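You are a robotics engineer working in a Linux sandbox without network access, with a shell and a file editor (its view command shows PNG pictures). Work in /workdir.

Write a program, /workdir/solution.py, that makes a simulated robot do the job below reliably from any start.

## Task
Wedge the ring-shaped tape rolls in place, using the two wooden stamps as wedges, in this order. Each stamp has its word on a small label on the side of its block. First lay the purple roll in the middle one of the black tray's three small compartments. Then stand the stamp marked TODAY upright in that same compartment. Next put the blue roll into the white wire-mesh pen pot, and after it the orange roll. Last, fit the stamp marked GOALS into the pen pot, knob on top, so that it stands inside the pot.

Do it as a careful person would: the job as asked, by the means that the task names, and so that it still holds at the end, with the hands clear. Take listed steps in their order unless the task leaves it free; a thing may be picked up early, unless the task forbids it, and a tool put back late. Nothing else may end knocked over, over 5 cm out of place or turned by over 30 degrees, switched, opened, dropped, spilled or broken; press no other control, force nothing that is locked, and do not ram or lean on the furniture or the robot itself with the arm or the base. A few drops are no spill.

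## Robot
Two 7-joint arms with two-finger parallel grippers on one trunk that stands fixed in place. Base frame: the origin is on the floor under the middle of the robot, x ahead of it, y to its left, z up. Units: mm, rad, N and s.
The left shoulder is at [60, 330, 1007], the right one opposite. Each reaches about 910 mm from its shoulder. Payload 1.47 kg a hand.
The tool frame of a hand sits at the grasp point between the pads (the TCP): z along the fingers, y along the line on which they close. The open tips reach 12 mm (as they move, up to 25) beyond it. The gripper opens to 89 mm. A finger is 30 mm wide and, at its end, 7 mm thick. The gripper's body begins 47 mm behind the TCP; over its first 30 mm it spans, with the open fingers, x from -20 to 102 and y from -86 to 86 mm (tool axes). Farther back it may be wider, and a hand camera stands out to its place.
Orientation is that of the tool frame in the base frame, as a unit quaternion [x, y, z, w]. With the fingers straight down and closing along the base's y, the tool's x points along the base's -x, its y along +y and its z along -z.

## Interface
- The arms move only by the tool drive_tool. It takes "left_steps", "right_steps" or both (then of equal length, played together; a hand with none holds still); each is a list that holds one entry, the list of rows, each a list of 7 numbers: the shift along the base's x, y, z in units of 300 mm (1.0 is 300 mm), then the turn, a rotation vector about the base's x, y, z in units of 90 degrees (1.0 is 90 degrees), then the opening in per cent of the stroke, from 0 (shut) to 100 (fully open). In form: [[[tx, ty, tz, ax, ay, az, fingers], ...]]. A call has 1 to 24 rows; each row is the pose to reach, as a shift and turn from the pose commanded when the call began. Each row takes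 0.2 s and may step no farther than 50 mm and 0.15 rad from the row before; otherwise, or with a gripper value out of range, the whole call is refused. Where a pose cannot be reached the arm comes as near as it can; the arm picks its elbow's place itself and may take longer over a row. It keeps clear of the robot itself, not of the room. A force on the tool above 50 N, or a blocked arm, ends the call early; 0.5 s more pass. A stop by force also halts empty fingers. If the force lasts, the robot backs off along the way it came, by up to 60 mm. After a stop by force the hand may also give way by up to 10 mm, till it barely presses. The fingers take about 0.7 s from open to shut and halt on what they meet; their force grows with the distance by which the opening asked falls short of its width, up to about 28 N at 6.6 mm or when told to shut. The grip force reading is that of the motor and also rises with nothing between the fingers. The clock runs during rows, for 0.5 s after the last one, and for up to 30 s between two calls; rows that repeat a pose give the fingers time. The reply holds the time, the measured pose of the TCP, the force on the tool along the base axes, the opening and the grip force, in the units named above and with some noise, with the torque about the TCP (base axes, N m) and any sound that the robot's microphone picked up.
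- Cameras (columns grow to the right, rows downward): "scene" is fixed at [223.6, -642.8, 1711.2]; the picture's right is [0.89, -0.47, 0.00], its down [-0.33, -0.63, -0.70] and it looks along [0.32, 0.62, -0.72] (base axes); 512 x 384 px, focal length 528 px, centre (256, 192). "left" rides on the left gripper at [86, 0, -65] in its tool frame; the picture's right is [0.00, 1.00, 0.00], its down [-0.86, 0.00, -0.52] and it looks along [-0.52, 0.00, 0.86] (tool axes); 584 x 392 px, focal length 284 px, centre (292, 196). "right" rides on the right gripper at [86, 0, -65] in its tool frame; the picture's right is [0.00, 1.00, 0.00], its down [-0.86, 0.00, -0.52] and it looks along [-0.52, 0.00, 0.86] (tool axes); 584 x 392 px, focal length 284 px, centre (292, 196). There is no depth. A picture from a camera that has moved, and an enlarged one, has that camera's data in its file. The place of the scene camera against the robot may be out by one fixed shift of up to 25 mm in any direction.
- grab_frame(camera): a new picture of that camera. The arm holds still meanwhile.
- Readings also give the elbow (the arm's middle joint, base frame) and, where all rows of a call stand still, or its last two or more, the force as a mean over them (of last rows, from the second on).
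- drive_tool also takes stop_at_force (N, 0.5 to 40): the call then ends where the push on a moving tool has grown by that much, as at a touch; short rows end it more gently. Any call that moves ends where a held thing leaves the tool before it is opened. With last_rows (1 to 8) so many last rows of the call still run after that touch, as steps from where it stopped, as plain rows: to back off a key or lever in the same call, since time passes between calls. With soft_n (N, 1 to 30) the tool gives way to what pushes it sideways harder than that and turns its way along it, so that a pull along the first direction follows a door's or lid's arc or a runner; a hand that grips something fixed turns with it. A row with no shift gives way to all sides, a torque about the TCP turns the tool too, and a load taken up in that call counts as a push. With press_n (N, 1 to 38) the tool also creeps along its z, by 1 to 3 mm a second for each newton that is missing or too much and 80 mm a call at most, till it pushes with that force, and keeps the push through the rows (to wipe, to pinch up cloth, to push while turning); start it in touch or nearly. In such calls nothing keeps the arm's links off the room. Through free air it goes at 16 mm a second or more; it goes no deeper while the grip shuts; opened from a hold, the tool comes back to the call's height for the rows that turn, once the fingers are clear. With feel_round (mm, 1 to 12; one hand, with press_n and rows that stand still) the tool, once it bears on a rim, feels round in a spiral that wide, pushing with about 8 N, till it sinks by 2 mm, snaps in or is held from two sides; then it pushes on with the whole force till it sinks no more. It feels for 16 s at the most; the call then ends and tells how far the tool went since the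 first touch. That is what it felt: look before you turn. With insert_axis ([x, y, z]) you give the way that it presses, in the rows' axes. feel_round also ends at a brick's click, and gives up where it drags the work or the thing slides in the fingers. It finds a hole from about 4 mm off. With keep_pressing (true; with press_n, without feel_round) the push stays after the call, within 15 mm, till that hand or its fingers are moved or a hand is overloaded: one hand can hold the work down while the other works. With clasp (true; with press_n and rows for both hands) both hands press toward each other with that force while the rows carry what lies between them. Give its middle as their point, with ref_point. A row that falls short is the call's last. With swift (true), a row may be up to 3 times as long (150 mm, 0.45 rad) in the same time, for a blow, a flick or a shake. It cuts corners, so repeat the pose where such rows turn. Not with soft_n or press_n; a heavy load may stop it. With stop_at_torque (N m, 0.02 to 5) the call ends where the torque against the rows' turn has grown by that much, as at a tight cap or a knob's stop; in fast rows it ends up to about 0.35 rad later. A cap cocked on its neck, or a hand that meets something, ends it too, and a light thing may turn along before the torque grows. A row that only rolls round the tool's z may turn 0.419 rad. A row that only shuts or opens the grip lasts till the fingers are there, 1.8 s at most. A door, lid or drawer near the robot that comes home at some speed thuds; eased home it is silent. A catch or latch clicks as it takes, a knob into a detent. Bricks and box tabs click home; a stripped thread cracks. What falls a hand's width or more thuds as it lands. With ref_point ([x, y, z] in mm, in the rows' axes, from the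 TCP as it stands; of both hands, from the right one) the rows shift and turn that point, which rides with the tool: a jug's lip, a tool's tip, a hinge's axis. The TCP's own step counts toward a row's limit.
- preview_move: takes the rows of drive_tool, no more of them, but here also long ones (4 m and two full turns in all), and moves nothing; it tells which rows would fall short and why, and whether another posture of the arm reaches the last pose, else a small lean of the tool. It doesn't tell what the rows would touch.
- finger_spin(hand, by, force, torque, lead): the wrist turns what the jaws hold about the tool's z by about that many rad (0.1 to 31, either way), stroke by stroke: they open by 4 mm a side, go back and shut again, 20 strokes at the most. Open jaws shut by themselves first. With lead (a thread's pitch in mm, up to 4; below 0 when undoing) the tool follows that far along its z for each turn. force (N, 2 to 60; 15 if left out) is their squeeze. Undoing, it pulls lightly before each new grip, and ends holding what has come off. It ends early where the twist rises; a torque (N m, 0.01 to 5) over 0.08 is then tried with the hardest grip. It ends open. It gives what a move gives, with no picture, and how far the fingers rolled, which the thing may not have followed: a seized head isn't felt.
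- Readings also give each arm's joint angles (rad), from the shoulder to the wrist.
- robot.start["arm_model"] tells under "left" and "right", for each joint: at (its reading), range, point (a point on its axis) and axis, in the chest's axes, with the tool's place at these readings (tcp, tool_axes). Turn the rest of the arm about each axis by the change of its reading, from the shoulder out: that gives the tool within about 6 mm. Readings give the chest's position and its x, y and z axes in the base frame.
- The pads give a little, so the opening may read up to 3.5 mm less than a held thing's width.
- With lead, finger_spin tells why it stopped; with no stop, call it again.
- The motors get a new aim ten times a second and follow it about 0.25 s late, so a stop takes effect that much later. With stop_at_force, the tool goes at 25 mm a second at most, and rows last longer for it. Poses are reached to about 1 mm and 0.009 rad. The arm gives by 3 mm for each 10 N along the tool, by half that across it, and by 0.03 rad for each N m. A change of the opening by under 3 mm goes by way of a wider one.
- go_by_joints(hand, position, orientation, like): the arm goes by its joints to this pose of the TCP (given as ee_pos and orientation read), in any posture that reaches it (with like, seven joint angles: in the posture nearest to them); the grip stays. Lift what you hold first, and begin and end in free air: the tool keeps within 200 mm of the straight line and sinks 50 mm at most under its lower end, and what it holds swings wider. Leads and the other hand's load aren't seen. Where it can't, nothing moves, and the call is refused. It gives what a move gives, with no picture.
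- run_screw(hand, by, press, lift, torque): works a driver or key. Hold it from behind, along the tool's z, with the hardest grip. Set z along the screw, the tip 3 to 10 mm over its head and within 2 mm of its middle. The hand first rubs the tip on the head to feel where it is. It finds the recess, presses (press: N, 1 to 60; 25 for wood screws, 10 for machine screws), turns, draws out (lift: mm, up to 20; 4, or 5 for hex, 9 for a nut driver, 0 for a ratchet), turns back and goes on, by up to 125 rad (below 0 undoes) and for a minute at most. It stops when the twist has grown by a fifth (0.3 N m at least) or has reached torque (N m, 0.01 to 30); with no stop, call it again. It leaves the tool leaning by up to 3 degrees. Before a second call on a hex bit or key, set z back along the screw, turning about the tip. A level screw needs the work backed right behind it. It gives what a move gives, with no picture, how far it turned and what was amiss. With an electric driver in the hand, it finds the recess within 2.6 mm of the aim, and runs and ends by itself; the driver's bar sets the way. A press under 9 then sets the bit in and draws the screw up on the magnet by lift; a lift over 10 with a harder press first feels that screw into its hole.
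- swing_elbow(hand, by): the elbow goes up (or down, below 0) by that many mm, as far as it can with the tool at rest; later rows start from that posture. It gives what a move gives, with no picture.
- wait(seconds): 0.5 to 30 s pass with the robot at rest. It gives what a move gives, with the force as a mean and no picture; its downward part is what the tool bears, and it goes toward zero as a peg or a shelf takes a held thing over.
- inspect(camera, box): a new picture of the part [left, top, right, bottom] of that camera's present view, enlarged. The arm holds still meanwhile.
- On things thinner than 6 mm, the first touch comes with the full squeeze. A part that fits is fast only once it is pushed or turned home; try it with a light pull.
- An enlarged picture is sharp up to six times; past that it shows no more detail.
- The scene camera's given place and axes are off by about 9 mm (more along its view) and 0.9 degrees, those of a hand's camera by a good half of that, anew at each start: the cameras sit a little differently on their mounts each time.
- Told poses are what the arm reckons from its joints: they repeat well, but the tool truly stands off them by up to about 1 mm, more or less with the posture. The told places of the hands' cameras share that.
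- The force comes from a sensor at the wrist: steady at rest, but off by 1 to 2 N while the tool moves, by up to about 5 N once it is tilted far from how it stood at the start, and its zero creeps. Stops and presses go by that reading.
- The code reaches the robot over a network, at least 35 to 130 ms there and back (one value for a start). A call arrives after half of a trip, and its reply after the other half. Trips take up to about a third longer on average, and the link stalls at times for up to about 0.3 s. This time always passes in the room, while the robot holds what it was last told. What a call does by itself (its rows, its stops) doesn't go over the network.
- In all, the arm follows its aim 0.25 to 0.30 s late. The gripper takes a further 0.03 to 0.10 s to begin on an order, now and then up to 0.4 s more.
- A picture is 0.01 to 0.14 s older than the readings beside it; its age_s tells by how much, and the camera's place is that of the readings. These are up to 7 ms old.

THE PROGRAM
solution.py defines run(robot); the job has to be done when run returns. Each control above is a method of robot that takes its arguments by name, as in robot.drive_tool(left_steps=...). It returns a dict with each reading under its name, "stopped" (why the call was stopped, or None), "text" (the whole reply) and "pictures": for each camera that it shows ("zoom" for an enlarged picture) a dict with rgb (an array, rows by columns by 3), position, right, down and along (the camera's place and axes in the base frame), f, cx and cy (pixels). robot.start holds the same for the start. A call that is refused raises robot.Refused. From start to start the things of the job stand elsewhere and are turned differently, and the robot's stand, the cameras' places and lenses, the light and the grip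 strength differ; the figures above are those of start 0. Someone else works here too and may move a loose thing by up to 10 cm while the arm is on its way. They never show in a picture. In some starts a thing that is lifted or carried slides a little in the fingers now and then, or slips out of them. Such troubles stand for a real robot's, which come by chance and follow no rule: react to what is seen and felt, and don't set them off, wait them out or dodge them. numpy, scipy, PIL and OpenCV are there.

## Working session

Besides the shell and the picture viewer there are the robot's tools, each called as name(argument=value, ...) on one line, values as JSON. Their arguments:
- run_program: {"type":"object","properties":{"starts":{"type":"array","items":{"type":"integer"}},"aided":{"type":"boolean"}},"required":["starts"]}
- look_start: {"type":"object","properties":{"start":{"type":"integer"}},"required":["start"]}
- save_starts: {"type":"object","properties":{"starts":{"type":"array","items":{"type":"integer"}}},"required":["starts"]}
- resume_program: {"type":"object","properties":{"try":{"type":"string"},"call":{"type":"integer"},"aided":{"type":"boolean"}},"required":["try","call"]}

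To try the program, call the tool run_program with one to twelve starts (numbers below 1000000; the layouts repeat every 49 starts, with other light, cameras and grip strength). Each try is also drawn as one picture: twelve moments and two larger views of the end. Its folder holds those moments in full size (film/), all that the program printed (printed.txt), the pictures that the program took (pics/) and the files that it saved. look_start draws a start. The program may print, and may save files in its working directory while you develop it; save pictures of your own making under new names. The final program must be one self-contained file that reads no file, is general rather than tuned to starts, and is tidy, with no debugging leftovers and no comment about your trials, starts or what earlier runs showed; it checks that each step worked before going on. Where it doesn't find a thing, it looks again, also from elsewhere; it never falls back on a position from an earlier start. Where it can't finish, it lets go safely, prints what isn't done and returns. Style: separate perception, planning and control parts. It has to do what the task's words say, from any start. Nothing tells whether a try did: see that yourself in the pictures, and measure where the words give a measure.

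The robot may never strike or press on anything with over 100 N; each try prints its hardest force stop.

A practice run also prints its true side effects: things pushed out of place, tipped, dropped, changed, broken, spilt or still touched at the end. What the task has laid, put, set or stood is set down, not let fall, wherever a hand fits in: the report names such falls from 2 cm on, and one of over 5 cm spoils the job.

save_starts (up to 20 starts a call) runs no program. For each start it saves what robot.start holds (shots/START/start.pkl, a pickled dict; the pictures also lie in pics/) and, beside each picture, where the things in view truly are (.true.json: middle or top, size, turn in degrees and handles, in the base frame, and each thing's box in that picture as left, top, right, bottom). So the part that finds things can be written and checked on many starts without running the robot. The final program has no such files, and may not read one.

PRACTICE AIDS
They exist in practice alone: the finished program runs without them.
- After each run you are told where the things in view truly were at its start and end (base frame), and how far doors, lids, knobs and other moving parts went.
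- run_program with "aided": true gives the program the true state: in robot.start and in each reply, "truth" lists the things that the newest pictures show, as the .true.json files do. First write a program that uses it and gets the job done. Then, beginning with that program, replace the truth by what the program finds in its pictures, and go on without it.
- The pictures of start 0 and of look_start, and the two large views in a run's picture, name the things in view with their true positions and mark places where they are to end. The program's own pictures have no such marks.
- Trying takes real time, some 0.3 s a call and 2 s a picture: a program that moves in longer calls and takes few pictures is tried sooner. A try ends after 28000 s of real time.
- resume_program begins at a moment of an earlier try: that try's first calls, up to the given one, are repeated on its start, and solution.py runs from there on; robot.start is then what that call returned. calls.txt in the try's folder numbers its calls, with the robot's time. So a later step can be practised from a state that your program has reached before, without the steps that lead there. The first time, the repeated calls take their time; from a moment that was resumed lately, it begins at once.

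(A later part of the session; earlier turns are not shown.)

```bash
cd /workdir; cat dev/p5_plan.py
```

```text
# ======================================================================================
# Planning: reach and clearance
# ======================================================================================

class ArmModel:
    """The kinematics of one arm, for many poses at a time."""

    SPAN = 645.0                                     # from shoulder to wrist, a little short of full stretch

    def __init__(self, start, hand):
        model = start["arm_model"][hand]
        chest = pose(start["chest position"], np.transpose(start["chest axes"]))
        self.readings, self.limits = np.array(model["at"]), np.array(model["range"])
        self.points, self.axes = apply(chest, model["point"]), unit(np.array(model["axis"]) @ chest[:3, :3].T)
        self.tool = chest @ pose(model["tcp"], Rotation.from_matrix(np.transpose(model["tool_axes"])).as_matrix())
        self.shoulder = self.points[0]

    def forward(self, angles):
        """Tool poses, and a point and the axis of each joint, for rows of joint angles."""
        rotations, shifts = np.tile(np.eye(3), (len(angles), 1, 1)), np.zeros((len(angles), 3))
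        points, axes = [], []
        for point, axis, change in zip(self.points, self.axes, (angles - self.readings).T):
            points.append(rotations @ point + shifts)
            axes.append(rotations @ axis)
            cross, change = np.cross(np.eye(3), axis), change[:, None, None]
            rotations = rotations @ (np.eye(3) + np.sin(change) * cross + (1 - np.cos(change)) * (cross @ cross))
            shifts = points[-1] - rotations @ point
        tools = np.concatenate([rotations, shifts[..., None]], 2) @ self.tool
        return tools, np.stack(points, 1), np.stack(axes, 1)

    def solve(self, tools):
        """Joint angles with the elbow up for each pose, and how awkward they are (infinite: out of reach)."""
        outward = tools[:, :3, 3] - 150.0 * tools[:, :3, 2] - self.shoulder
        azimuth = np.arctan2(outward[:, 1], outward[:, 0])
        twist = wrapped(np.arctan2(tools[:, 0, 1], -tools[:, 1, 1]) - azimuth, 2 * np.pi)
        angles = np.tile([0.0, 0.3, 0.0, 1.4, 0.0, 1.1, 0.0], (len(tools), 1))
        angles[:, 0], angles[:, 6] = azimuth * self.axes[0, 2], -twist * self.axes[0, 2]
        for _ in range(16):
            reached, points, axes = self.forward(angles)
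            error = np.hstack([(tools[:, :3, 3] - reached[:, :, 3]) / 300.0,
                               np.cross(reached[:, :, :3], tools[:, :3, :3], axis=1).sum(2) / 2])
            motions = np.concatenate([np.cross(axes, reached[:, None, :, 3] - points) / 300.0, axes], 2)
            motions[:, 2] = 0.0
            normal = motions.transpose(0, 2, 1) @ motions + 1e-4 * np.eye(6)
            step = (motions @ np.linalg.solve(normal, error[..., None]))[..., 0]
            step *= 0.4 / np.maximum(np.abs(step).max(1, keepdims=True), 0.4)
            angles = np.clip(angles + step, self.limits[:, 0] + 0.15, self.limits[:, 1] - 0.15)
        span = np.linalg.norm(points[:, 5] - self.shoulder, axis=1)
        effort = (np.maximum(span - 605.0, 0.0) / 30.0) ** 2 + (angles[:, 4] / 1.2) ** 2 + (angles[:, 6] / 2.0) ** 4
        facing_right_way = np.einsum("nij,nij->n", reached[:, :, :3], tools[:, :3, :3]) > 2.9
        return angles, np.where((np.abs(error).max(1) < 0.003) & facing_right_way & (span < self.SPAN), effort, np.inf)

    def within_reach(self, tools):
        """The poses, each drawn toward the shoulder as far as it takes to reach it."""
        tools, beyond = tools.copy(), np.arange(len(tools))
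        for _ in range(12):
            wrists = tools[beyond, :3, 3] - 247.0 * tools[beyond, :3, 2] - self.shoulder
            far = ~np.isfinite(self.solve(tools[beyond])[1]) & (np.linalg.norm(wrists, axis=1) > self.SPAN - 60.0)
            beyond = beyond[far]
            if not len(beyond):
                break
            tools[beyond, :2, 3] -= 8.0 * unit(wrists[far, :2])
        return tools


BODY_BOXES = (((-20, -52, -77), (20, 52, -47)), ((-37, -52, -150), (37, 52, -77)), ((-55, -25, -125), (-37, 25, -90)),
              ((20, -25, -90), (75, 25, -60)), ((70, -46, -95), (102, 46, -47)), ((-44, -44, -290), (44, 44, -150)))


def hand_points(opening):
    """Points on the fingers, the gripper's body, its camera and the wrist, in the tool frame."""
    spacings = itertools.cycle((3.8, 5.0, 9.0, 13.0, 18.0))
    points = [box_wires(low, high, spacing) for (low, high), spacing in zip(finger_boxes(opening), spacings)]
    return np.vstack(points + [box_wires(low, high, 18.0) for low, high in BODY_BOXES])


def clearances(scene, tools, points, ignoring):
    """For each tool pose, the least distance of the points from the job's things, the clutter and the desk."""
    result = np.zeros((3, len(tools)))
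    for first in range(0, len(tools), 200):
        part = tools[first:first + 200].astype(np.float32)
        world = points.astype(np.float32) @ part[:, :3, :3].transpose(0, 2, 1) + part[:, None, :3, 3]
        gaps = scene.clearance(world, ignoring), scene.desk.clearance(world), world[..., 2] - scene.desk.height
        result[:, first:first + 200] = np.min(gaps, 2)
    return result


def working_costs(scene, model, tools, lift, openings, ignoring):
    """The cost of working at each tool pose and of rising from it; infinite where that can't be done."""
    shape, tools = tools.shape[:-2], tools.reshape(-1, 4, 4)
    _, first, spread = np.unique(tools.reshape(-1, 16).round(2) + 0.0, axis=0, return_index=True, return_inverse=True)
    tools, lift = tools[first], np.broadcast_to(lift, shape).ravel()[first]
    costs = np.where(tools[:, 2, 2] < -0.3, 0.0, np.inf)
    for rise in (0.0, 1.0):
        able = np.isfinite(costs)
        costs[able] += model.solve(shifted(tools, np.outer(rise * lift, UP))[able])[1] / 2
    able = np.isfinite(costs)
    things, clutter, desk = np.min([clearances(scene, tools[able], hand_points(opening), ignoring)
                                    for opening in openings], 0)
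    costs[able] += (np.where((things > 1.0) & (desk > 1.5), 5.0 * np.exp(-things / 3.0), np.inf)
                    + 3.0 * np.exp(-np.maximum(clutter, 0.0) / 8.0) + 0.1 * np.maximum(-clutter, 0.0))
    return costs[spread.ravel()].reshape(shape)


def travel_costs(start, tools):
    """A slight preference for poses near the present one."""
    alike = np.einsum("ij,...ij->...", start[:3, :3], tools[..., :3, :3])
    way = np.linalg.norm(tools[..., :2, 3] - start[:2, 3], axis=-1)
    return 0.25 * np.sqrt(np.maximum(3.0 - alike, 0.0)) + 0.1 * np.sqrt(way / 20.0)


def sweep(model, start, goal):
    """Poses from start to goal that swing about the shoulder, with the wrist unwinding on the way."""
    ends = []
    for tool in (start, goal):
        outward = tool[:3, 3] - model.shoulder
        azimuth, yaw = heading(outward), heading([-tool[1, 1], tool[0, 1]])
        ends.append([azimuth, np.hypot(*outward[:2]), outward[2], wrapped(yaw - azimuth),
                     *turn_between(pose(rotation=hand_axes(0.0, 0.0)), pose(rotation=yawed(-yaw)) @ tool)])
    change = np.abs(np.subtract(*ends))
    count = int(max(change[0] / 2.0, change[1] / 25.0, change[3] / 6.0, change[4:].max() / 0.1)) + 2
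    return np.array([pose(model.shoulder + yawed(azimuth) @ [radius, 0.0, height],
                          yawed(azimuth + twist) @ turn(lean) @ hand_axes(0.0, 0.0))
                     for azimuth, radius, height, twist, *lean in np.linspace(*ends, count)])


def plan_route(scene, model, start, goal, points, ignoring):
    """Poses that lead up, across and down from start to goal, no higher than the room below demands."""
    across, best = sweep(model, start, goal), (-np.inf, None)
    for height in min(start[2, 3], goal[2, 3]) + np.arange(0.0, 330.0, 25.0):
        raised = shifted(across, np.outer(np.maximum(height - across[:, 2, 3], 0.0), UP))
        legs = [np.linspace(low, high, int(abs(high[2, 3] - low[2, 3]) / 25.0) + 2)[1:-1]
                for low, high in ((start, raised[0]), (raised[-1], goal))]
        route = np.concatenate([[start], model.within_reach(np.concatenate([legs[0], raised, legs[1]])), [goal]])
        gaps = clearances(scene, route, points, ignoring).min(0)
        from_ends = [gaps[end] + 0.25 * np.linalg.norm(route[:, :2, 3] - route[end, :2, 3], axis=1) for end in (0, -1)]
        spare = np.min(gaps - np.minimum(np.min(from_ends, 0) - 2.0, 25.0))
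        if spare > best[0] + 1.0:
            best = spare, route
        if spare >= 0.0:
            return route
    return best[1]


def plan_viewpoint(scene, arm, target, directions, ranges, ignoring=()):
    """The cost and tool pose of the best view of a point from one of the given directions."""
    outward = heading(target - arm.model.shoulder)
    axes = [hand_axes(outward + yaw, lean) for yaw in range(-120, 121, 30) for lean in (-10, 5, 20, 35, 50)]
    tools, costs = [], []
    for rank, (direction, far) in enumerate(itertools.product(directions, ranges)):
        sight = target + np.outer(np.linspace(30.0, far, 20), direction)
        hidden = min(scene.clearance(sight, ignoring).min(), scene.desk.clearance(sight).min() + 10.0) < 6.0
        for rotation in axes:
            right, down, along = -direction @ rotation @ arm.camera.seat[:3, :3]
            if abs(right) < 0.55 * along and -0.45 * along < down < 0.05 * along:
                tools.append(pose(sight[-1] - rotation @ arm.camera.seat[:3, 3], rotation))
                costs.append(0.04 * rank + 6.0 * hidden + 1.0 - along)
    if not tools:
        return np.inf, None
    tools = np.array(tools)
    costs = np.array(costs) + arm.model.solve(tools)[1] + travel_costs(arm.pose, tools)
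    able = np.isfinite(costs)
    costs[able] += np.where(clearances(scene, tools[able], arm.points(), arm.carried()).min(0) > 30.0, 0.0, np.inf)
    return costs.min(), tools[costs.argmin()]


def sight_lines(azimuths, elevations):
    return [yawed(azimuth) @ [np.cos(np.radians(up)), 0.0, np.sin(np.radians(up))]
            for azimuth in azimuths for up in elevations]


# ======================================================================================
# Planning: goals and grasps
# ======================================================================================

class Goal:
    """Where a thing is to go.  targets() gives the thing's possible poses there, and a cost for each."""

    container = None
    by_touch = True                                  # the thing is lowered until it bears on something
    leeway = 3.0                                     # how far above its target it may come to bear

    def __init__(self, scene):
        self.scene = scene

    def frame(self):
        return self.scene.things[self.container].pose

    def rim(self):
        """The height that the thing has to pass over."""
        return self.frame()[2, 3] + SHAPES[self.container].HEIGHT

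    def shove(self, target):
        """A level shift to make just before the thing is set down."""
        return np.zeros(3)


class InCell(Goal):
    container = "tray"

    def frame(self):
        return super().frame() @ pose(Tray.CELL)

    def rim(self):
        return self.frame()[2, 3] + Tray.HEIGHT - Tray.FLOOR

    def contains(self, thing):
        x, y, z = apply(inverse(self.frame()), thing.pose[:3, 3])
        return abs(x) < Tray.CELL_END - 8.0 and abs(y) < 22.0 and abs(z) < 4.0 and tilt(thing.pose) < 8.0

    def roll_offset(self):
        return apply(inverse(self.frame()), self.scene.things["purple"].middle)[0]


class RollInCell(InCell):
    """Flat at one end of the compartment, which leaves room for the stamp."""

    def targets(self):
        offsets = ((19.0, 0.0), (16.0, 0.1), (13.0, 0.7), (11.0, 2.0))
        options = [(target, cost) for side in (-1, 1) for offset, cost in offsets
                   for target in spun(self.frame() @ pose((side * offset, 0.0, 0.0)))]
        return map(np.array, zip(*options))

    def is_met(self, thing):
        return self.contains(thing) and abs(self.roll_offset()) > 9.0


class StampInCell(InCell):
    """Across the compartment in the gap beside the roll, and then up against the roll."""

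    def targets(self):
        offset = self.roll_offset()
        middle = (offset - np.sign(offset) * (Roll.RADIUS + Tray.CELL_END)) / 2
        return np.array([self.frame() @ pose((middle, 0.0, 0.0), yawed(yaw)) for yaw in (90, -90)]), np.zeros(2)

    def shove(self, target):
        snug = np.sign(self.roll_offset()) * (Tray.CELL_END - 2 * Roll.RADIUS - Stamp.HALF[1] - 1.5)
        return self.frame()[:3, 0] * (snug - apply(inverse(self.frame()), target[:3, 3])[0])

    def is_met(self, thing):
        return self.contains(thing)


class InPot(Goal):
    container = "pot"

    def pile(self):
        """Height of what the pot holds so far."""
        return Pot.FLOOR + sum(SHAPES[name].height for name in self.scene.contents["pot"] if name in SHAPES)


class RollInPot(InPot):
    """Level in the pot's mouth, as deep as the fingers can go without touching the pot."""

    by_touch = False

    def targets(self):
        options = [(target, 0.12 * (20.0 - depth)) for depth in (0.0, 3.0, 6.0, 9.0, 12.0, 16.0, 20.0)
                   for target in spun(self.frame() @ pose(UP * (Pot.HEIGHT - depth)))]
        return map(np.array, zip(*options))

    def is_met(self, thing):
        return distance(thing.pose, self.frame()) < Pot.INNER and thing.middle[2] < self.rim()


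class StampInPot(InPot):
    """Upright on the rolls, in the middle of the pot."""

    leeway = 45.0

    def targets(self):
        targets = spun(self.frame() @ pose(UP * self.pile()))
        return targets, np.zeros(len(targets))

    def is_met(self, thing):
        return (distance(thing.pose, self.frame()) < 25.0 and thing.pose[2, 3] < self.rim() - Stamp.SHOULDER
                and tilt(thing.pose) < 28.0)


class OnDesk(Goal):
    """Upright on a free spot, to be taken up anew."""

    def __init__(self, scene, spot):
        super().__init__(scene)
        self.spot = spot

    def frame(self):
        return self.spot

    def rim(self):
        return self.spot[2, 3] + 15.0

    def targets(self):
        targets = spun(self.spot)
        return targets, np.zeros(len(targets))

    def is_met(self, thing):
        return distance(thing.pose, self.spot) < 30.0 and tilt(thing.pose) < 8.0


LEANS = (-45.0, -30.0, 0.0, 10.0, 20.0, 28.0, 36.0, 44.0, 52.0, 58.0, 64.0)
APPROACH_PLAY, RELEASE_PLAY = 15.0, 4.0              # how much wider than the thing the fingers open


def grasp_on(point, yaw, lean, width, from_edge, from_tip):
    """The tool pose whose pads meet a point at these distances from their lower edge and their tip."""
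    axes = hand_axes(yaw, lean)
    return pose(point - axes @ [np.copysign(15.0 - from_edge, -lean), 0.0, fingertip(width) - from_tip], axes)


def grasps_of(shape):
    """Tool poses in a thing's frame, with a cost for each.  The fingers always close level to the thing."""
    options = []
    for lean in LEANS:
        cost = (lean / 35.0) ** 2 + 3.0 * (lean < 0)
        if isinstance(shape, Roll):
            # Across the roll's width, with the pads' lowest corner that far below its top.
            ahead = np.copysign(np.clip(3.0 / max(np.tan(np.radians(abs(lean))), 1e-3), 2.5, 15.0), lean)
            for bite in sorted({min(bite, shape.height - 2.5) for bite in (7.5, 10.5, 14.0)}):
                corner = np.array([-ahead, 0.0, shape.height - bite])
                options.append((grasp_on(corner, 0.0, lean, shape.width, 0.0, 0.0), cost + (8.0 / bite) ** 2))
        else:
            for yaw, (from_edge, from_tip, risk) in itertools.product(
                    range(0, 360, 15), ((15.0, 12.0, 0.0), (11.0, 9.0, 0.6), (7.0, 7.0, 1.8))):
                options.append((grasp_on(shape.middle, yaw, lean, shape.width, from_edge, from_tip), cost + risk))
    return map(np.array, zip(*options))


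def guises_of(thing):
    """The poses that a thing can equally be said to have."""
    if not isinstance(thing.shape, Roll):
        return thing.pose[None]
    flipped = thing.pose @ pose(UP * thing.shape.height, turn([np.pi, 0.0, 0.0]))
    return np.concatenate([spun(frame) for frame in (thing.pose, flipped) if tilt(frame) < 120.0])


def entry_lift(goal, targets):
    """How far above its targets a thing is clear of the rim."""
    return np.maximum(goal.rim() + 12.0 - targets[..., 2, 3], 15.0)


def approach_lift(thing):
    """How far above a grasp the fingers are clear of the thing."""
    return 40.0 if tilt(thing.pose) < 30.0 else 55.0


def picking_costs(scene, arm, name, thing, grasps):
    """For each grasp, the cost and tool pose of the best way to take the thing by it."""
    tools = guises_of(thing)[None] @ grasps[:, None]
    width = thing.shape.width
    costs = working_costs(scene, arm.model, tools, approach_lift(thing), (width, width + APPROACH_PLAY), [name])
    costs += travel_costs(arm.pose, tools)
    return costs.min(1), tools[np.arange(len(tools)), costs.argmin(1)]


def placing_costs(scene, arm, name, goal, grasps):
    """For each grasp, the cost and the thing's pose of the best way to bring it to its goal."""
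    targets, preference = goal.targets()
    tools = targets[None] @ grasps[:, None]
    opening = scene.things[name].shape.width + RELEASE_PLAY
    costs = working_costs(scene, arm.model, tools, entry_lift(goal, targets), (opening,), [name]) + preference
    if arm.held == name:
        costs += travel_costs(arm.pose, tools)
    return costs.min(1), targets[costs.argmin(1)]


@dataclass
class Transfer:
    cost: float
    arm: object
    tool: np.ndarray                                 # where the thing is gripped
    goal: Goal


def best_transfer(scene, arms, name, thing, goal):
    """The cheapest way for one arm to take a thing to a goal in one grasp."""
    best = Transfer(np.inf, None, None, goal)
    for arm in arms:
        grasps, costs = grasps_of(thing.shape)
        picking, tools = picking_costs(scene, arm, name, thing, grasps)
        costs = costs + picking
        able = costs < best.cost
        if able.any():
            costs = costs[able] + placing_costs(scene, arm, name, goal, grasps[able])[0]
            if costs.min() < best.cost:
                best = Transfer(costs.min(), arm, tools[able][costs.argmin()], goal)
    return best


def free_spots(scene, arms, name, count):
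    """Bare places on the desk, well apart, that lie handy for all these arms."""
    points = scene.desk.grid.points(scene.desk.height + 2.0)[::2, ::2].reshape(-1, 3)
    room = np.minimum(scene.clearance(points, [name]), scene.desk.clearance(points) + 10.0)
    inland = scene.desk.inland[scene.desk.grid.index(points)]
    in_tray = (np.abs(apply(inverse(scene.things["tray"].pose), points)[:, :2]) < Tray.HALF).all(1)
    costs = np.where((room > 48.0) & (inland > 50.0) & ~in_tray, 30.0 / (inland + 1.0) - room / 20.0, np.inf)
    for arm in arms:
        reach = np.linalg.norm(points[:, :2] - arm.model.shoulder[:2], axis=1)
        costs += (np.maximum(reach - 620.0, 0.0) / 80.0) ** 2 + (np.maximum(400.0 - reach, 0.0) / 80.0) ** 2
    costs += np.linalg.norm(points[:, :2] - scene.things[name].middle[:2], axis=1) / 600.0
    spots = []
    while len(spots) < count and np.isfinite(costs).any():
        spots.append(pose((*points[costs.argmin(), :2], scene.desk.height)))
        costs[np.linalg.norm(points[:, :2] - spots[-1][:2, 3], axis=1) < 120.0] = np.inf
    return spots


def plan_transfer(scene, arms, name, goal, relay_cost=3.0):
    """The next transfer of a thing: to its goal, or to a spot from which that is reached better."""
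    thing = scene.things[name]
    best = best_transfer(scene, arms, name, thing, goal)
    if best.cost > 2 * relay_cost:
        for spot in free_spots(scene, arms, name, 3):
            first = best_transfer(scene, arms, name, thing, OnDesk(scene, spot))
            if first.cost + relay_cost < best.cost:
                first.cost += relay_cost + best_transfer(scene, arms, name, Thing(thing.kind, spot), goal).cost
                best = min(best, first, key=lambda transfer: transfer.cost)
    return best
```

```bash
cd /workdir; cat dev/p6_control.py
```

```text
# ======================================================================================
# Control: one arm
# ======================================================================================

class Trouble(Exception):
    """Something went otherwise than planned; a new look and a new plan may mend it."""


class Hopeless(Exception):
    """The job can't be finished."""


class Arm:
    """One arm with its gripper, its camera and what it holds."""

    def __init__(self, robot, hand):
        self.robot, self.hand = robot, hand
        self.model = ArmModel(robot.start, hand)
        self.note(robot.start)
        self.camera = Camera(robot.start["pictures"][hand], self.pose)
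        self.order = FULL_OPENING                    # the opening last asked for
        self.held, self.load = None, None            # name of the held thing; the thing in the tool frame
        self.parked = False

    def note(self, reply):
        axes = Rotation.from_quat(reply[self.hand + "_orientation"]).as_matrix()
        self.pose = pose(reply[self.hand + "_ee_pos"], axes)
        self.opening = float(reply[self.hand + "_grip_width"])
        self.force = np.array(reply[self.hand + "_wrist_force"], float)
        self.joints = np.array(reply[self.hand + "_joint angles"], float)
        return reply

    def carried(self):
        return [self.held] if self.held else []

    def points(self):
        """Points on the hand and its load, in the tool frame."""
        return np.vstack([hand_points(self.opening)] + (self.load.solids() if self.held else []))

    def grips(self, shape):
        return -4.0 < self.opening - shape.width < 3.0

    def is_at(self, target, slack=2.5):
        twist = twist_between(self.pose, target)
        return np.linalg.norm(twist[:3]) + 60.0 * np.linalg.norm(twist[3:]) < slack

    def look(self):
        picture = self.robot.grab_frame(camera=self.hand)["pictures"][self.hand]
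        return View(picture, self.camera, self.pose, self.opening)

    def look_closely(self, pixel, zoom):
        half = self.camera.size / zoom / 2
        middle = np.clip(pixel, half, self.camera.size - half)
        box = [int(round(value)) for value in (*(middle - half), *(middle + half))]
        picture = self.robot.inspect(camera=self.hand, box=box)["pictures"]["zoom"]
        return View(picture, self.camera, self.pose, self.opening)

    def rows_through(self, waypoints, stride):
        """Poses along the waypoints, from the present one on, each within one row of the last."""
        rows = [self.pose]
        for waypoint in waypoints:
            start, twist = rows[-1], twist_between(rows[-1], waypoint)
            count = max(np.linalg.norm(twist[:3]) / stride, np.linalg.norm(twist[3:]) / 0.12)
            if count > 0.02 or waypoint is waypoints[-1]:
                count = max(int(np.ceil(count)), 1)
                rows += [moved(start, twist * (index + 1) / count) for index in range(count)]
        return rows[1:]

    def drive(self, poses, **options):
        twists = [twist_between(self.pose, row) / np.repeat([300.0, np.pi / 2], 3) for row in poses]
        rows = [[*map(float, twist), min(100.0, 100.0 * self.order / FULL_OPENING)] for twist in twists]
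        self.parked = False
        return self.note(self.robot.drive_tool(**{self.hand + "_steps": [rows]}, **options))

    def follow(self, waypoints, stride=40.0, **options):
        """Move through the waypoints; tell whether the last one was reached without a stop."""
        rows = self.rows_through(list(waypoints), stride)
        for first in range(0, len(rows), 23):
            part = rows[first:first + 23]
            if self.drive(part, **options)["stopped"] or not self.is_at(part[-1], 5.0):
                return False
        return True

    def feel_toward(self, target, stride=4.0):
        """Move slowly to a pose; tell whether it was reached without meeting anything."""
        before = self.force
        for _ in range(3):
            if self.follow([target], stride, stop_at_force=3.0):
                return True
            if np.linalg.norm(self.force - before) > 1.5:
                break
        return False

    def jump(self, target):
        """Go to a pose through free air, into the posture that the plans reckon with."""
        angles = self.model.solve(target[None])[0][0]
        quaternion = Rotation.from_matrix(target[:3, :3]).as_quat()
        self.parked = False
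        try:
            self.note(self.robot.go_by_joints(hand=self.hand, position=target[:3, 3].tolist(),
                                              orientation=quaternion.tolist(), like=angles.tolist()))
        except self.robot.Refused:
            return False
        return self.is_at(target, 8.0)

    def set_opening(self, opening):
        self.order = opening
        self.drive([self.pose] * 2)

    def mirrored(self, position, yaw, lean):
        """A pose that is given for the left hand, for this hand."""
        side = 1.0 if self.hand == "left" else -1.0
        return pose(np.multiply(position, (1.0, side, 1.0)), hand_axes(side * yaw, lean))


# ======================================================================================
# Control: looking, taking and setting down
# ======================================================================================

# Position, yaw and lean of the left hand; the right hand's are their mirror images.
PARKING = ((270, 470, 1080), 30, 0)
SURVEYS = ((((450, 450, 1040), 0, 30), ((700, 400, 1080), 0, 40), ((700, 60, 1080), -20, 40),
            ((470, 60, 1040), -20, 30), ((500, 100, 1040), -100, 5), ((520, 330, 1040), 90, 5)),
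           (((330, 520, 1040), 40, 25), ((600, 560, 1060), 20, 35), ((640, 230, 1060), -10, 45),
            ((380, 200, 1040), -20, 25)))


class Worker:
    """The skills of the robot.  One arm works at a time, while the other is parked."""

    def __init__(self, robot):
        self.arms = [Arm(robot, hand) for hand in HANDS]
        self.scene = Scene()

    def park(self, arm):
        if not arm.parked:
            place = arm.mirrored(*PARKING)
            if self.scene.desk and arm.pose[2, 3] < 1030.0:
                self.move(arm, place)
            else:
                arm.jump(place)
            arm.parked = True

    def travel(self, arm, target):
        """Bring an arm to a pose over everything on the desk."""
        for other in self.arms:
            if other is not arm:
                self.park(other)
        self.move(arm, target)

    def move(self, arm, target):
        for attempt in range(3):
            route = plan_route(self.scene, arm.model, arm.pose, target, arm.points(), arm.carried())
            arrived = arm.follow(route)
            self.check_hold(arm)
            if arrived:
                return
            overhead = arm.model.within_reach(shifted(arm.pose, UP * max(1030.0 - arm.pose[2, 3], 0.0))[None])[0]
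            arm.follow([overhead])
            arm.jump(arm.model.within_reach(shifted(target, UP * max(1030.0 - target[2, 3], 0.0))[None])[0])
        raise Trouble("the arm does not get there")

    def survey(self, stations):
        views = []
        for arm in self.arms:
            self.park(arm)
        for arm in self.arms[::-1]:
            for station in stations:
                arm.jump(arm.mirrored(*station))
                views.append(arm.look())
            self.park(arm)
        return views

    def explore(self):
        """Find everything, from more places if need be."""
        views = []
        for stations in SURVEYS:
            views += self.survey(stations)
            self.scene.take_in(views)
            if not self.scene.missing():
                return
        raise Hopeless("not found: " + ", ".join(self.scene.missing()))

    def look(self, arm):
        """A view from where the arm is; it also tells how a held thing now lies in the fingers."""
        view = arm.look()
        if arm.held:
            thing = self.scene.things[arm.held]
            thing.pose = view.tool @ arm.load.pose
            fitted = fit_held(thing, view)
            if fitted is not None:
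                thing.pose, arm.load.pose = fitted, inverse(view.tool) @ fitted
            for solid in thing.solids():
                view.hide(solid)
        return view

    def viewpoint(self, point, directions, ranges, ignoring=()):
        """The cost, arm and tool pose of the best view of a point; an arm that holds something keeps the work."""
        options = []
        for arm in [arm for arm in self.arms if arm.held] or self.arms:
            cost, tool = plan_viewpoint(self.scene, arm, point, directions, ranges, ignoring)
            options.append((cost + 0.5 * arm.parked, arm, tool))
        return min(options, key=lambda option: option[0])

    def view_from(self, point, directions, ranges, ignoring=()):
        """A list with a view of the point from one of these directions, empty if none is in reach."""
        cost, arm, tool = self.viewpoint(point, directions, ranges, ignoring)
        if not np.isfinite(cost):
            return []
        self.travel(arm, tool)
        return [self.look(arm)]

    def recover(self, name, places=()):
        """Find a thing that is not where it was thought to be: near by at first, then all over the desk."""
        for place in [self.scene.things[name].middle, *places]:
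            place, views = np.array([*place[:2], self.scene.desk.height]), []
            for azimuth in (180.0, 60.0, -60.0):
                directions = sight_lines(azimuth + np.array([0, -40, 40, -90, 90]), (70, 82, 55))
                views += self.view_from(place, directions, (300.0, 250.0), list(self.scene.things))
                if len(views) > 1 and self.scene.search(name, views, square_around(place, 170.0)):
                    return
        if not any(arm.held for arm in self.arms):
            for stations in SURVEYS:
                if self.scene.search(name, self.survey(stations), DESK_AREA):
                    return
        raise Hopeless(f"lost sight of the {name} thing")

    def read_stamps(self):
        """Settle which stamp is which by reading a label."""
        for elevations in ((45, 35, 55), (30, 62)):
            sides = list(itertools.product(sorted(self.scene.unread), (-1, 1)))
            while sides:
                options = [(*self.label_viewpoint(name, side, elevations), name, side) for name, side in sides]
                cost, arm, tool, name, side = min(options, key=lambda option: option[0])
                sides.remove((name, side))
                if not np.isfinite(cost):
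                    break
                self.travel(arm, tool)
                view = self.look(arm)
                if not self.scene.track(name, [view]):
                    self.recover(name)
                    raise Trouble("a stamp was not in its place")
                frame = label_frame(self.scene.things[name], side)
                if (view.eye - frame[:3, 3]) @ frame[:3, 1] < 0:
                    word = read_label(arm.look_closely(view.project(frame[:3, 3]), 5.0), frame)
                    if word:
                        return self.scene.name_stamp(name, word)
        raise Trouble("no label could be read")

    def label_viewpoint(self, name, side, elevations):
        frame = label_frame(self.scene.things[name], side)
        directions = sight_lines(heading(-frame[:, 1]) + np.array([0, -22, 22, -44, 44]), elevations)
        return self.viewpoint(frame[:3, 3], directions, (200.0, 280.0), [name])

    def check_hold(self, arm):
        """Raise Trouble, after finding it again, if the held thing has left the fingers."""
        if arm.held and not arm.grips(arm.load.shape):
            name, taken_from = arm.held, self.scene.things[arm.held].middle
            self.scene.things[name].pose = arm.pose @ arm.load.pose
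            arm.held, arm.order = None, 60.0
            self.recover(name, [(taken_from + arm.pose[:3, 3]) / 2, taken_from])
            raise Trouble(f"the {name} thing slipped out")

    def take(self, arm, name, tool):
        """Grip a thing at this tool pose, following it if it turns out to lie a little elsewhere."""
        thing = self.scene.things[name]
        planned, lift = thing.pose, UP * approach_lift(thing)
        arm.order = thing.shape.width + APPROACH_PLAY
        self.travel(arm, shifted(tool, lift))
        for _ in range(3):
            before = thing.middle
            if not self.scene.track(name, [self.look(arm)]):
                self.recover(name)
                raise Trouble(f"the {name} thing was not in its place")
            if distance(thing.pose, planned) > 8.0:
                raise Trouble(f"the {name} thing was moved")
            tool = shifted(tool, thing.middle - before)
            if arm.is_at(shifted(tool, lift)):
                break
            arm.follow([shifted(tool, lift)], 10.0)
        if arm.feel_toward(tool, 5.0):
            arm.set_opening(0.0)
        if arm.order > 0.0 or not arm.grips(thing.shape):
            arm.set_opening(thing.shape.width + APPROACH_PLAY)
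            arm.follow([shifted(tool, lift)], 10.0)
            raise Trouble(f"the grip on the {name} thing failed")
        arm.held, arm.load = name, Thing(thing.kind, inverse(arm.pose) @ upright_in(thing, arm.pose))
        arm.load.pose[1, 3] -= arm.load.middle[1]
        arm.follow([shifted(tool, lift)], 12.0)
        self.check_hold(arm)
        self.look(arm)

    def line_up(self, arm, goal):
        """Hold the thing just above its goal, as checked by eye; return its target pose there."""
        looked = False
        for _ in range(8):
            grasp = inverse(arm.load.pose)
            (cost,), (target,) = placing_costs(self.scene, arm, arm.held, goal, grasp[None])
            if not np.isfinite(cost):
                return None
            entry = shifted(target, UP * entry_lift(goal, target)) @ grasp
            if looked and arm.is_at(entry, 1.5):
                return target
            if arm.is_at(entry, 10.0):
                arm.follow([entry], 5.0)
                self.check_hold(arm)
            else:
                self.travel(arm, entry)
            view = self.look(arm)
            looked = not goal.container or self.scene.track(goal.container, [view])
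            if not looked:
                self.recover(goal.container)
        return None

    def lower(self, arm, goal, target):
        """Lower the held thing to its target; tell whether it got there."""
        tool, entry = target @ inverse(arm.load.pose), arm.pose
        if not goal.by_touch:
            arrived = arm.feel_toward(tool, 3.0)
        else:
            if arm.feel_toward(shifted(tool, UP * 5.0)):
                shove = goal.shove(target)
                if shove.any() and arm.feel_toward(shifted(tool, UP * 2.0), 2.0):
                    arm.feel_toward(shifted(tool, UP * 2.0 + shove), 2.0)
                arm.feel_toward(shifted(tool, [*(arm.pose - tool)[:2, 3], -2.5]), 1.2)
            arrived = arm.pose[2, 3] - tool[2, 3] < goal.leeway
        self.check_hold(arm)
        if not arrived:
            arm.follow([shifted(arm.pose, UP * (entry[2, 3] - arm.pose[2, 3]))], 8.0)
        return arrived

    def let_go(self, arm):
        """Open the fingers a little and rise clear of the thing."""
        thing = self.scene.things[arm.held]
        thing.pose, arm.held = arm.pose @ arm.load.pose, None
        arm.set_opening(thing.shape.width + RELEASE_PLAY)
        arm.follow(arm.model.within_reach(shifted(arm.pose, UP * 45.0)[None]), 6.0)
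        arm.order = FULL_OPENING

    def set_down(self, arm, goal):
        """Bring the held thing to its goal and let go; tell whether that was done."""
        for _ in range(3):
            target = self.line_up(arm, goal)
            if target is None:
                break
            if self.lower(arm, goal, target):
                self.let_go(arm)
                return True
        return False

    def put_aside(self, arm):
        """Set the held thing down on a free spot of the desk."""
        for spot in free_spots(self.scene, [arm], arm.held, 3):
            if self.set_down(arm, OnDesk(self.scene, spot)):
                return
        raise Hopeless("there is no place to set the thing down")


def upright_in(thing, tool):
    """Of the poses that a thing can be said to have, one whose top is turned to the hand."""
    guises = guises_of(thing)
    return guises[np.argmin(guises[:, :3, 2] @ tool[:3, 2] - 1e-3 * guises[:, :3, 0] @ tool[:3, 0])]


# ======================================================================================
# Control: the job
# ======================================================================================

STEPS = (("purple", RollInCell, "lay the purple roll in the tray's middle small compartment"),
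         ("TODAY", StampInCell, "stand the TODAY stamp in that compartment"),
         ("blue", RollInPot, "put the blue roll into the pen pot"),
         ("orange", RollInPot, "put the orange roll into the pen pot"),
         ("GOALS", StampInPot, "fit the GOALS stamp into the pen pot"))


class Job(Worker):
    """The steps of the job, each checked by eye and tried again where it failed."""

    def __init__(self, robot):
        super().__init__(robot)
        self.undone = [text for _, _, text in STEPS]

    def work(self):
        self.explore()
        for name, kind_of_goal, text in STEPS:
            self.do_step(name, kind_of_goal(self.scene))
            self.undone.remove(text)

    def do_step(self, name, goal):
        reason = ""
        for _ in range(12):
            try:
                if not goal.is_met(self.scene.things[name]):
                    self.transfer(name, goal)
                if goal.is_met(self.scene.things[name]):
                    return self.scene.contents[goal.container].append(name)
            except Trouble as trouble:
                reason = str(trouble)
                for arm in self.arms:
                    if arm.held:
                        self.put_aside(arm)
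        raise Hopeless(reason)

    def transfer(self, name, goal):
        """Take a thing to its goal or one stage nearer, and see where it has ended."""
        if name in self.scene.unread and tilt(self.scene.things[name].pose) < 30.0:
            self.read_stamps()
        plan = plan_transfer(self.scene, self.arms, name, goal)
        if plan.arm is None:
            raise Hopeless(f"the {name} thing or its place is out of reach")
        self.take(plan.arm, name, plan.tool)
        if not self.set_down(plan.arm, plan.goal):
            raise Trouble(f"the {name} thing did not go into its place")
        self.inspect(name, plan.goal)

    def inspect(self, name, goal):
        """See where a thing that was let go has come to rest."""
        thing, container = self.scene.things[name], goal.container
        floor = goal.frame()[2, 3] + (goal.pile() if isinstance(goal, RollInPot) else 0.0)
        thing.pose[2, 3] = floor if isinstance(thing.shape, Roll) else thing.pose[2, 3]
        views = []
        for azimuth in (180.0, 0.0):
            directions = sight_lines(azimuth + np.array([0, -60, 60, -120, 120]), (84, 76, 66, 55))
            views += self.view_from(thing.middle, directions, (260.0, 210.0), [name, container])
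            if container and not self.scene.track(container, views):
                continue
            if self.scene.track(name, views, LOOSE):
                thing.pose = self.scene.settled(thing).pose
                return
        self.recover(name)

    def finish(self):
        """Leave nothing in the fingers, and the hands clear of everything."""
        for arm in self.arms:
            try:
                if arm.held:
                    self.put_aside(arm)
                self.park(arm)
            except (Trouble, Hopeless) as trouble:
                print("The", arm.hand, "hand is not clear:", trouble)


def run(robot):
    job = Job(robot)
    try:
        job.work()
    except (Hopeless, Trouble, robot.Refused) as reason:
        print("Stopped:", reason)
    job.finish()
    for text in job.undone:
        print("Not done:", text)
```

```bash
cd /workdir; cat dev/data.py; sed -n 1,60p dev/xlib.py; cat tmp/t13.py; df -h /workdir | tail -1
```

```text
import pickle,glob,sys,time,os
sys.path.insert(0,'/workdir/tmp')
import truth as _t, sheet as _s
sheet=_s.sheet; pic_of=_s.pic_of; truth=_t.truth
def load_parts(g,parts=None):
    src=''.join(open(p).read() for p in sorted(glob.glob('/workdir/dev/p[0-9]*.py')))
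    open('/workdir/tmp/_all.py','w').write(src)
    exec(compile(src,'/workdir/tmp/_all.py','exec'),g)
load_parts(globals())
SV=[0,3,4,6,11,13,25,28,31,35,36,39]
def tool_of(o,h): return pose(o[h+'_ee_pos'],Rotation.from_quat(o[h+'_orientation']).as_matrix())
def survey_views(s,calib=False):
    S=pickle.load(open(f'/workdir/runs/007_start{s}/shots.pkl','rb')); st=S['start']
    C={h:Camera(st['pictures'][h],tool_of(st,h)) for h in HANDS}
    V={h:[View(S[f'{h}{i}']['pictures'][h],C[h],tool_of(S[f'{h}{i}pose'],h),88.9) for i in range(6)] for h in HANDS}
    return V,_t.truth(s)
class Dummy:
    def __init__(s,start): s.start=start
def show(ims,names=None,cols=3,W=584,H=392): sheet(ims,names or ['']*len(ims),'/workdir/tmp/v.png',cols,W,H)
def unlog(c): return np.clip(np.exp(c)-12,0,255).astype(np.uint8)
np.set_printoptions(precision=2,suppress=True,linewidth=170)
def true_things(T):
    c=T['cell']; R=yawed(c['yaw']); L=[Thing('tray',pose(np.array(c['top'])-R@Tray.CELL,R))]
    for n in('purple','blue','orange','pot'): L.append(Thing(n,pose([*T[n]['centre'][:2],750])))
    for t in T['stamps']: L.append(Thing('stamp',pose([*t['centre'][:2],750],yawed(t['yaw']))))
    return L
def draw(view,models,k=1,crop=None,gamma=0.7):
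    im=(255*(np.clip(view.colour-12,0,255)/255.)**gamma).astype(np.uint8); im=cv2.resize(im,None,fx=k,fy=k,interpolation=cv2.INTER_CUBIC)
    for shape,fr in models:
        r=shape.edges(apply(inverse(fr),view.eye)); p=view.project(apply(fr,r[:,:3])); ok=view.unblocked(p)
        for q,o in zip(p,ok):
            if abs(q).max()<3000: cv2.circle(im,tuple(np.round(((q+0.5)*k-0.5)*16).astype(int).tolist()),12,(0,255,0) if o or isinstance(shape,Fingers) else (255,0,0),-1,cv2.LINE_AA,4)
    if crop is not None:
        c=view.project(crop[0])*k; w,h=crop[1:]; x=int(np.clip(c[0]-w/2,0,max(0,im.shape[1]-w))); y=int(np.clip(c[1]-h/2,0,max(0,im.shape[0]-h))); im=im[y:y+h,x:x+w]
    return im
import numpy as np, pickle, time
from scipy.spatial.transform import Rotation as Rot
DOWN=np.array([[-1.,0,0],[0,1,0],[0,0,-1]])
def rz(a): return Rot.from_euler('z',a,degrees=True).as_matrix()
def ry(a): return Rot.from_euler('y',a,degrees=True).as_matrix()
def rx(a): return Rot.from_euler('x',a,degrees=True).as_matrix()
class X:
    def __init__(s,robot):
        s.r=robot; s.last=robot.start; s.n=0
        s.p={h:np.array(robot.start[h+'_ee_pos'],float) for h in('left','right')}
        s.R={h:Rot.from_quat(robot.start[h+'_orientation']).as_matrix() for h in('left','right')}
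        s.g={'left':100,'right':100}; s.shots={}
    def move(s,h,p=None,R=None,g=None,step=40,hold=0,**kw):
        p=s.p[h] if p is None else np.array(p,float); R=s.R[h] if R is None else R
        g=s.g[h] if g is None else g
        d=p-s.p[h]; w=Rot.from_matrix(R@s.R[h].T).as_rotvec()
        n=max(1,int(np.ceil(max(np.linalg.norm(d)/step,np.linalg.norm(w)/0.14))))
        done=0
        while done<n:
            k=min(n-done,24-hold)
            rows=[[*(d*i/n/300),*(w*i/n/(np.pi/2)),g] for i in range(1,k+1)]
            rows+=[rows[-1]]*hold
            t=time.time()
            o=s.r.drive_tool(**{h+'_steps':[[[float(x) for x in r] for r in rows]]},**kw); done+=k
            s.last=o
            if o['stopped']: break
        s.g[h]=g
        e=np.array(o[h+'_ee_pos'])
        print(h,'to',p.round(1),'got',e,'F',o[h+'_wrist_force'],'w',o[h+'_grip_width'],o[h+'_grip_force'],'stop',o['stopped'],'t',o['time_s'],'real %.1f'%(time.time()-t),list(o.get('pictures',{})))
        if o['stopped']:
            s.p[h]=e; s.R[h]=Rot.from_quat(o[h+'_orientation']).as_matrix()
        else: s.p[h]=p; s.R[h]=R
        return o
    def shot(s,name,cam,box=None):
        t=time.time()
        o=s.r.grab_frame(camera=cam) if box is None else s.r.inspect(camera=cam,box=[int(round(b)) for b in box])
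        pic=o['pictures'][cam if box is None else 'zoom']
        print('shot',name,pic['rgb'].shape,'f',pic['f'],pic['cx'],pic['cy'],'real %.1f'%(time.time()-t),'t',o.get('time_s'))
        s.shots[name]=o; return pic
    def zoom_on(s,name,cam,pic,P,half):
        u=proj(pic,P); H,W=pic['rgb'].shape[:2]
        hw,hh=half,half*H/W
        u=np.clip(u,[hw,hh],[W-hw,H-hh])
        return s.shot(name,cam,[u[0]-hw,u[1]-hh,u[0]+hw,u[1]+hh])
    def save(s): pickle.dump(s.shots,open('shots.pkl','wb'))
def proj(pic,P):
    d=np.array(P,float)-pic['position']; z=d@pic['along']
    return np.stack([pic['cx']+pic['f']*(d@pic['right'])/z,pic['cy']+pic['f']*(d@pic['down'])/z],-1)
def things(o):
    r={'stamps':[]}
    for t in o['truth']:
        n=t['name']
        if n=='washi tape roll' and 'centre' in t: r[{20:'purple',15:'blue',10:'orange'}[int(round(t['size'][2]))]]=t
        elif n=='rubber stamp': r['stamps'].append(t)
        elif n=='pen pot' and 'centre' in t: r['pot']=t
        elif n=='tray': r['cell']=t
    return r

class Kin:
    def __init__(s,start,h):
import sys; sys.path.insert(0,'/workdir/dev')
from data import *
def make_scene(s):
    S=Scene(); L=true_things(truth(s)); S.desk=Desk.__new__(Desk)
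    if s in SV: S.desk.__dict__.update(pickle.load(open(f'tmp/scene{s}.pkl','rb'))[0])
    g=S.desk.grid=Grid(*DESK_AREA,5.); S.desk.height=750.
    if s not in SV:
        top=(g.points(0)[...,0]>min(t.middle[0] for t in L)-35)&(abs(g.points(0)[...,1])<650); S.desk.inland=5*ndimage.distance_transform_edt(top); S.desk.widened=[np.zeros(g.shape)]*6
    S.things=dict(zip(['tray','purple','blue','orange','pot','TODAY','GOALS'],L)); return S
def lean(t): return np.degrees(np.arccos(-t[2,2]))
if __name__=='__main__':
  for s in map(int,sys.argv[1:]):
    S=make_scene(s); R=Dummy(pickle.load(open(f'shots/{s}/start.pkl','rb'))); arms=[Arm(R,h) for h in HANDS]; out=[]; t0=time.time()
    for a in arms: a.pose=a.mirrored(*PARKING)
    for name,G,_ in STEPS:
        goal=G(S)
        for k in range(3):
            p=plan_transfer(S,arms,name,goal)
            if p.arm is None: out.append(name[:3]+' FAIL'); break
            th=S.things[name]; g=inverse(upright_in(th,p.tool))@p.tool
            (c,),(tg,)=placing_costs(S,p.arm,name,p.goal,g[None])
            out.append(f"{name[:3]} {p.arm.hand[0]}{lean(p.tool):.0f} c{p.cost:.1f}"+(' relay' if p.goal is not goal else ' o%.0f'%abs(apply(inverse(goal.frame()),tg[:3,3])[0]) if name=='purple' else ' d%.0f'%(goal.rim()-tg[2,3]) if name in('blue',) else ''))
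            th.pose=tg
            if isinstance(p.goal,RollInPot): th.pose[2,3]=750+goal.pile()
            if p.goal is goal: break
        S.contents[goal.container].append(name)
    print(s,' | '.join(out),'%.0fs'%(time.time()-t0),flush=True)
/dev/vda        252G  1.9G   80G   3% /
```

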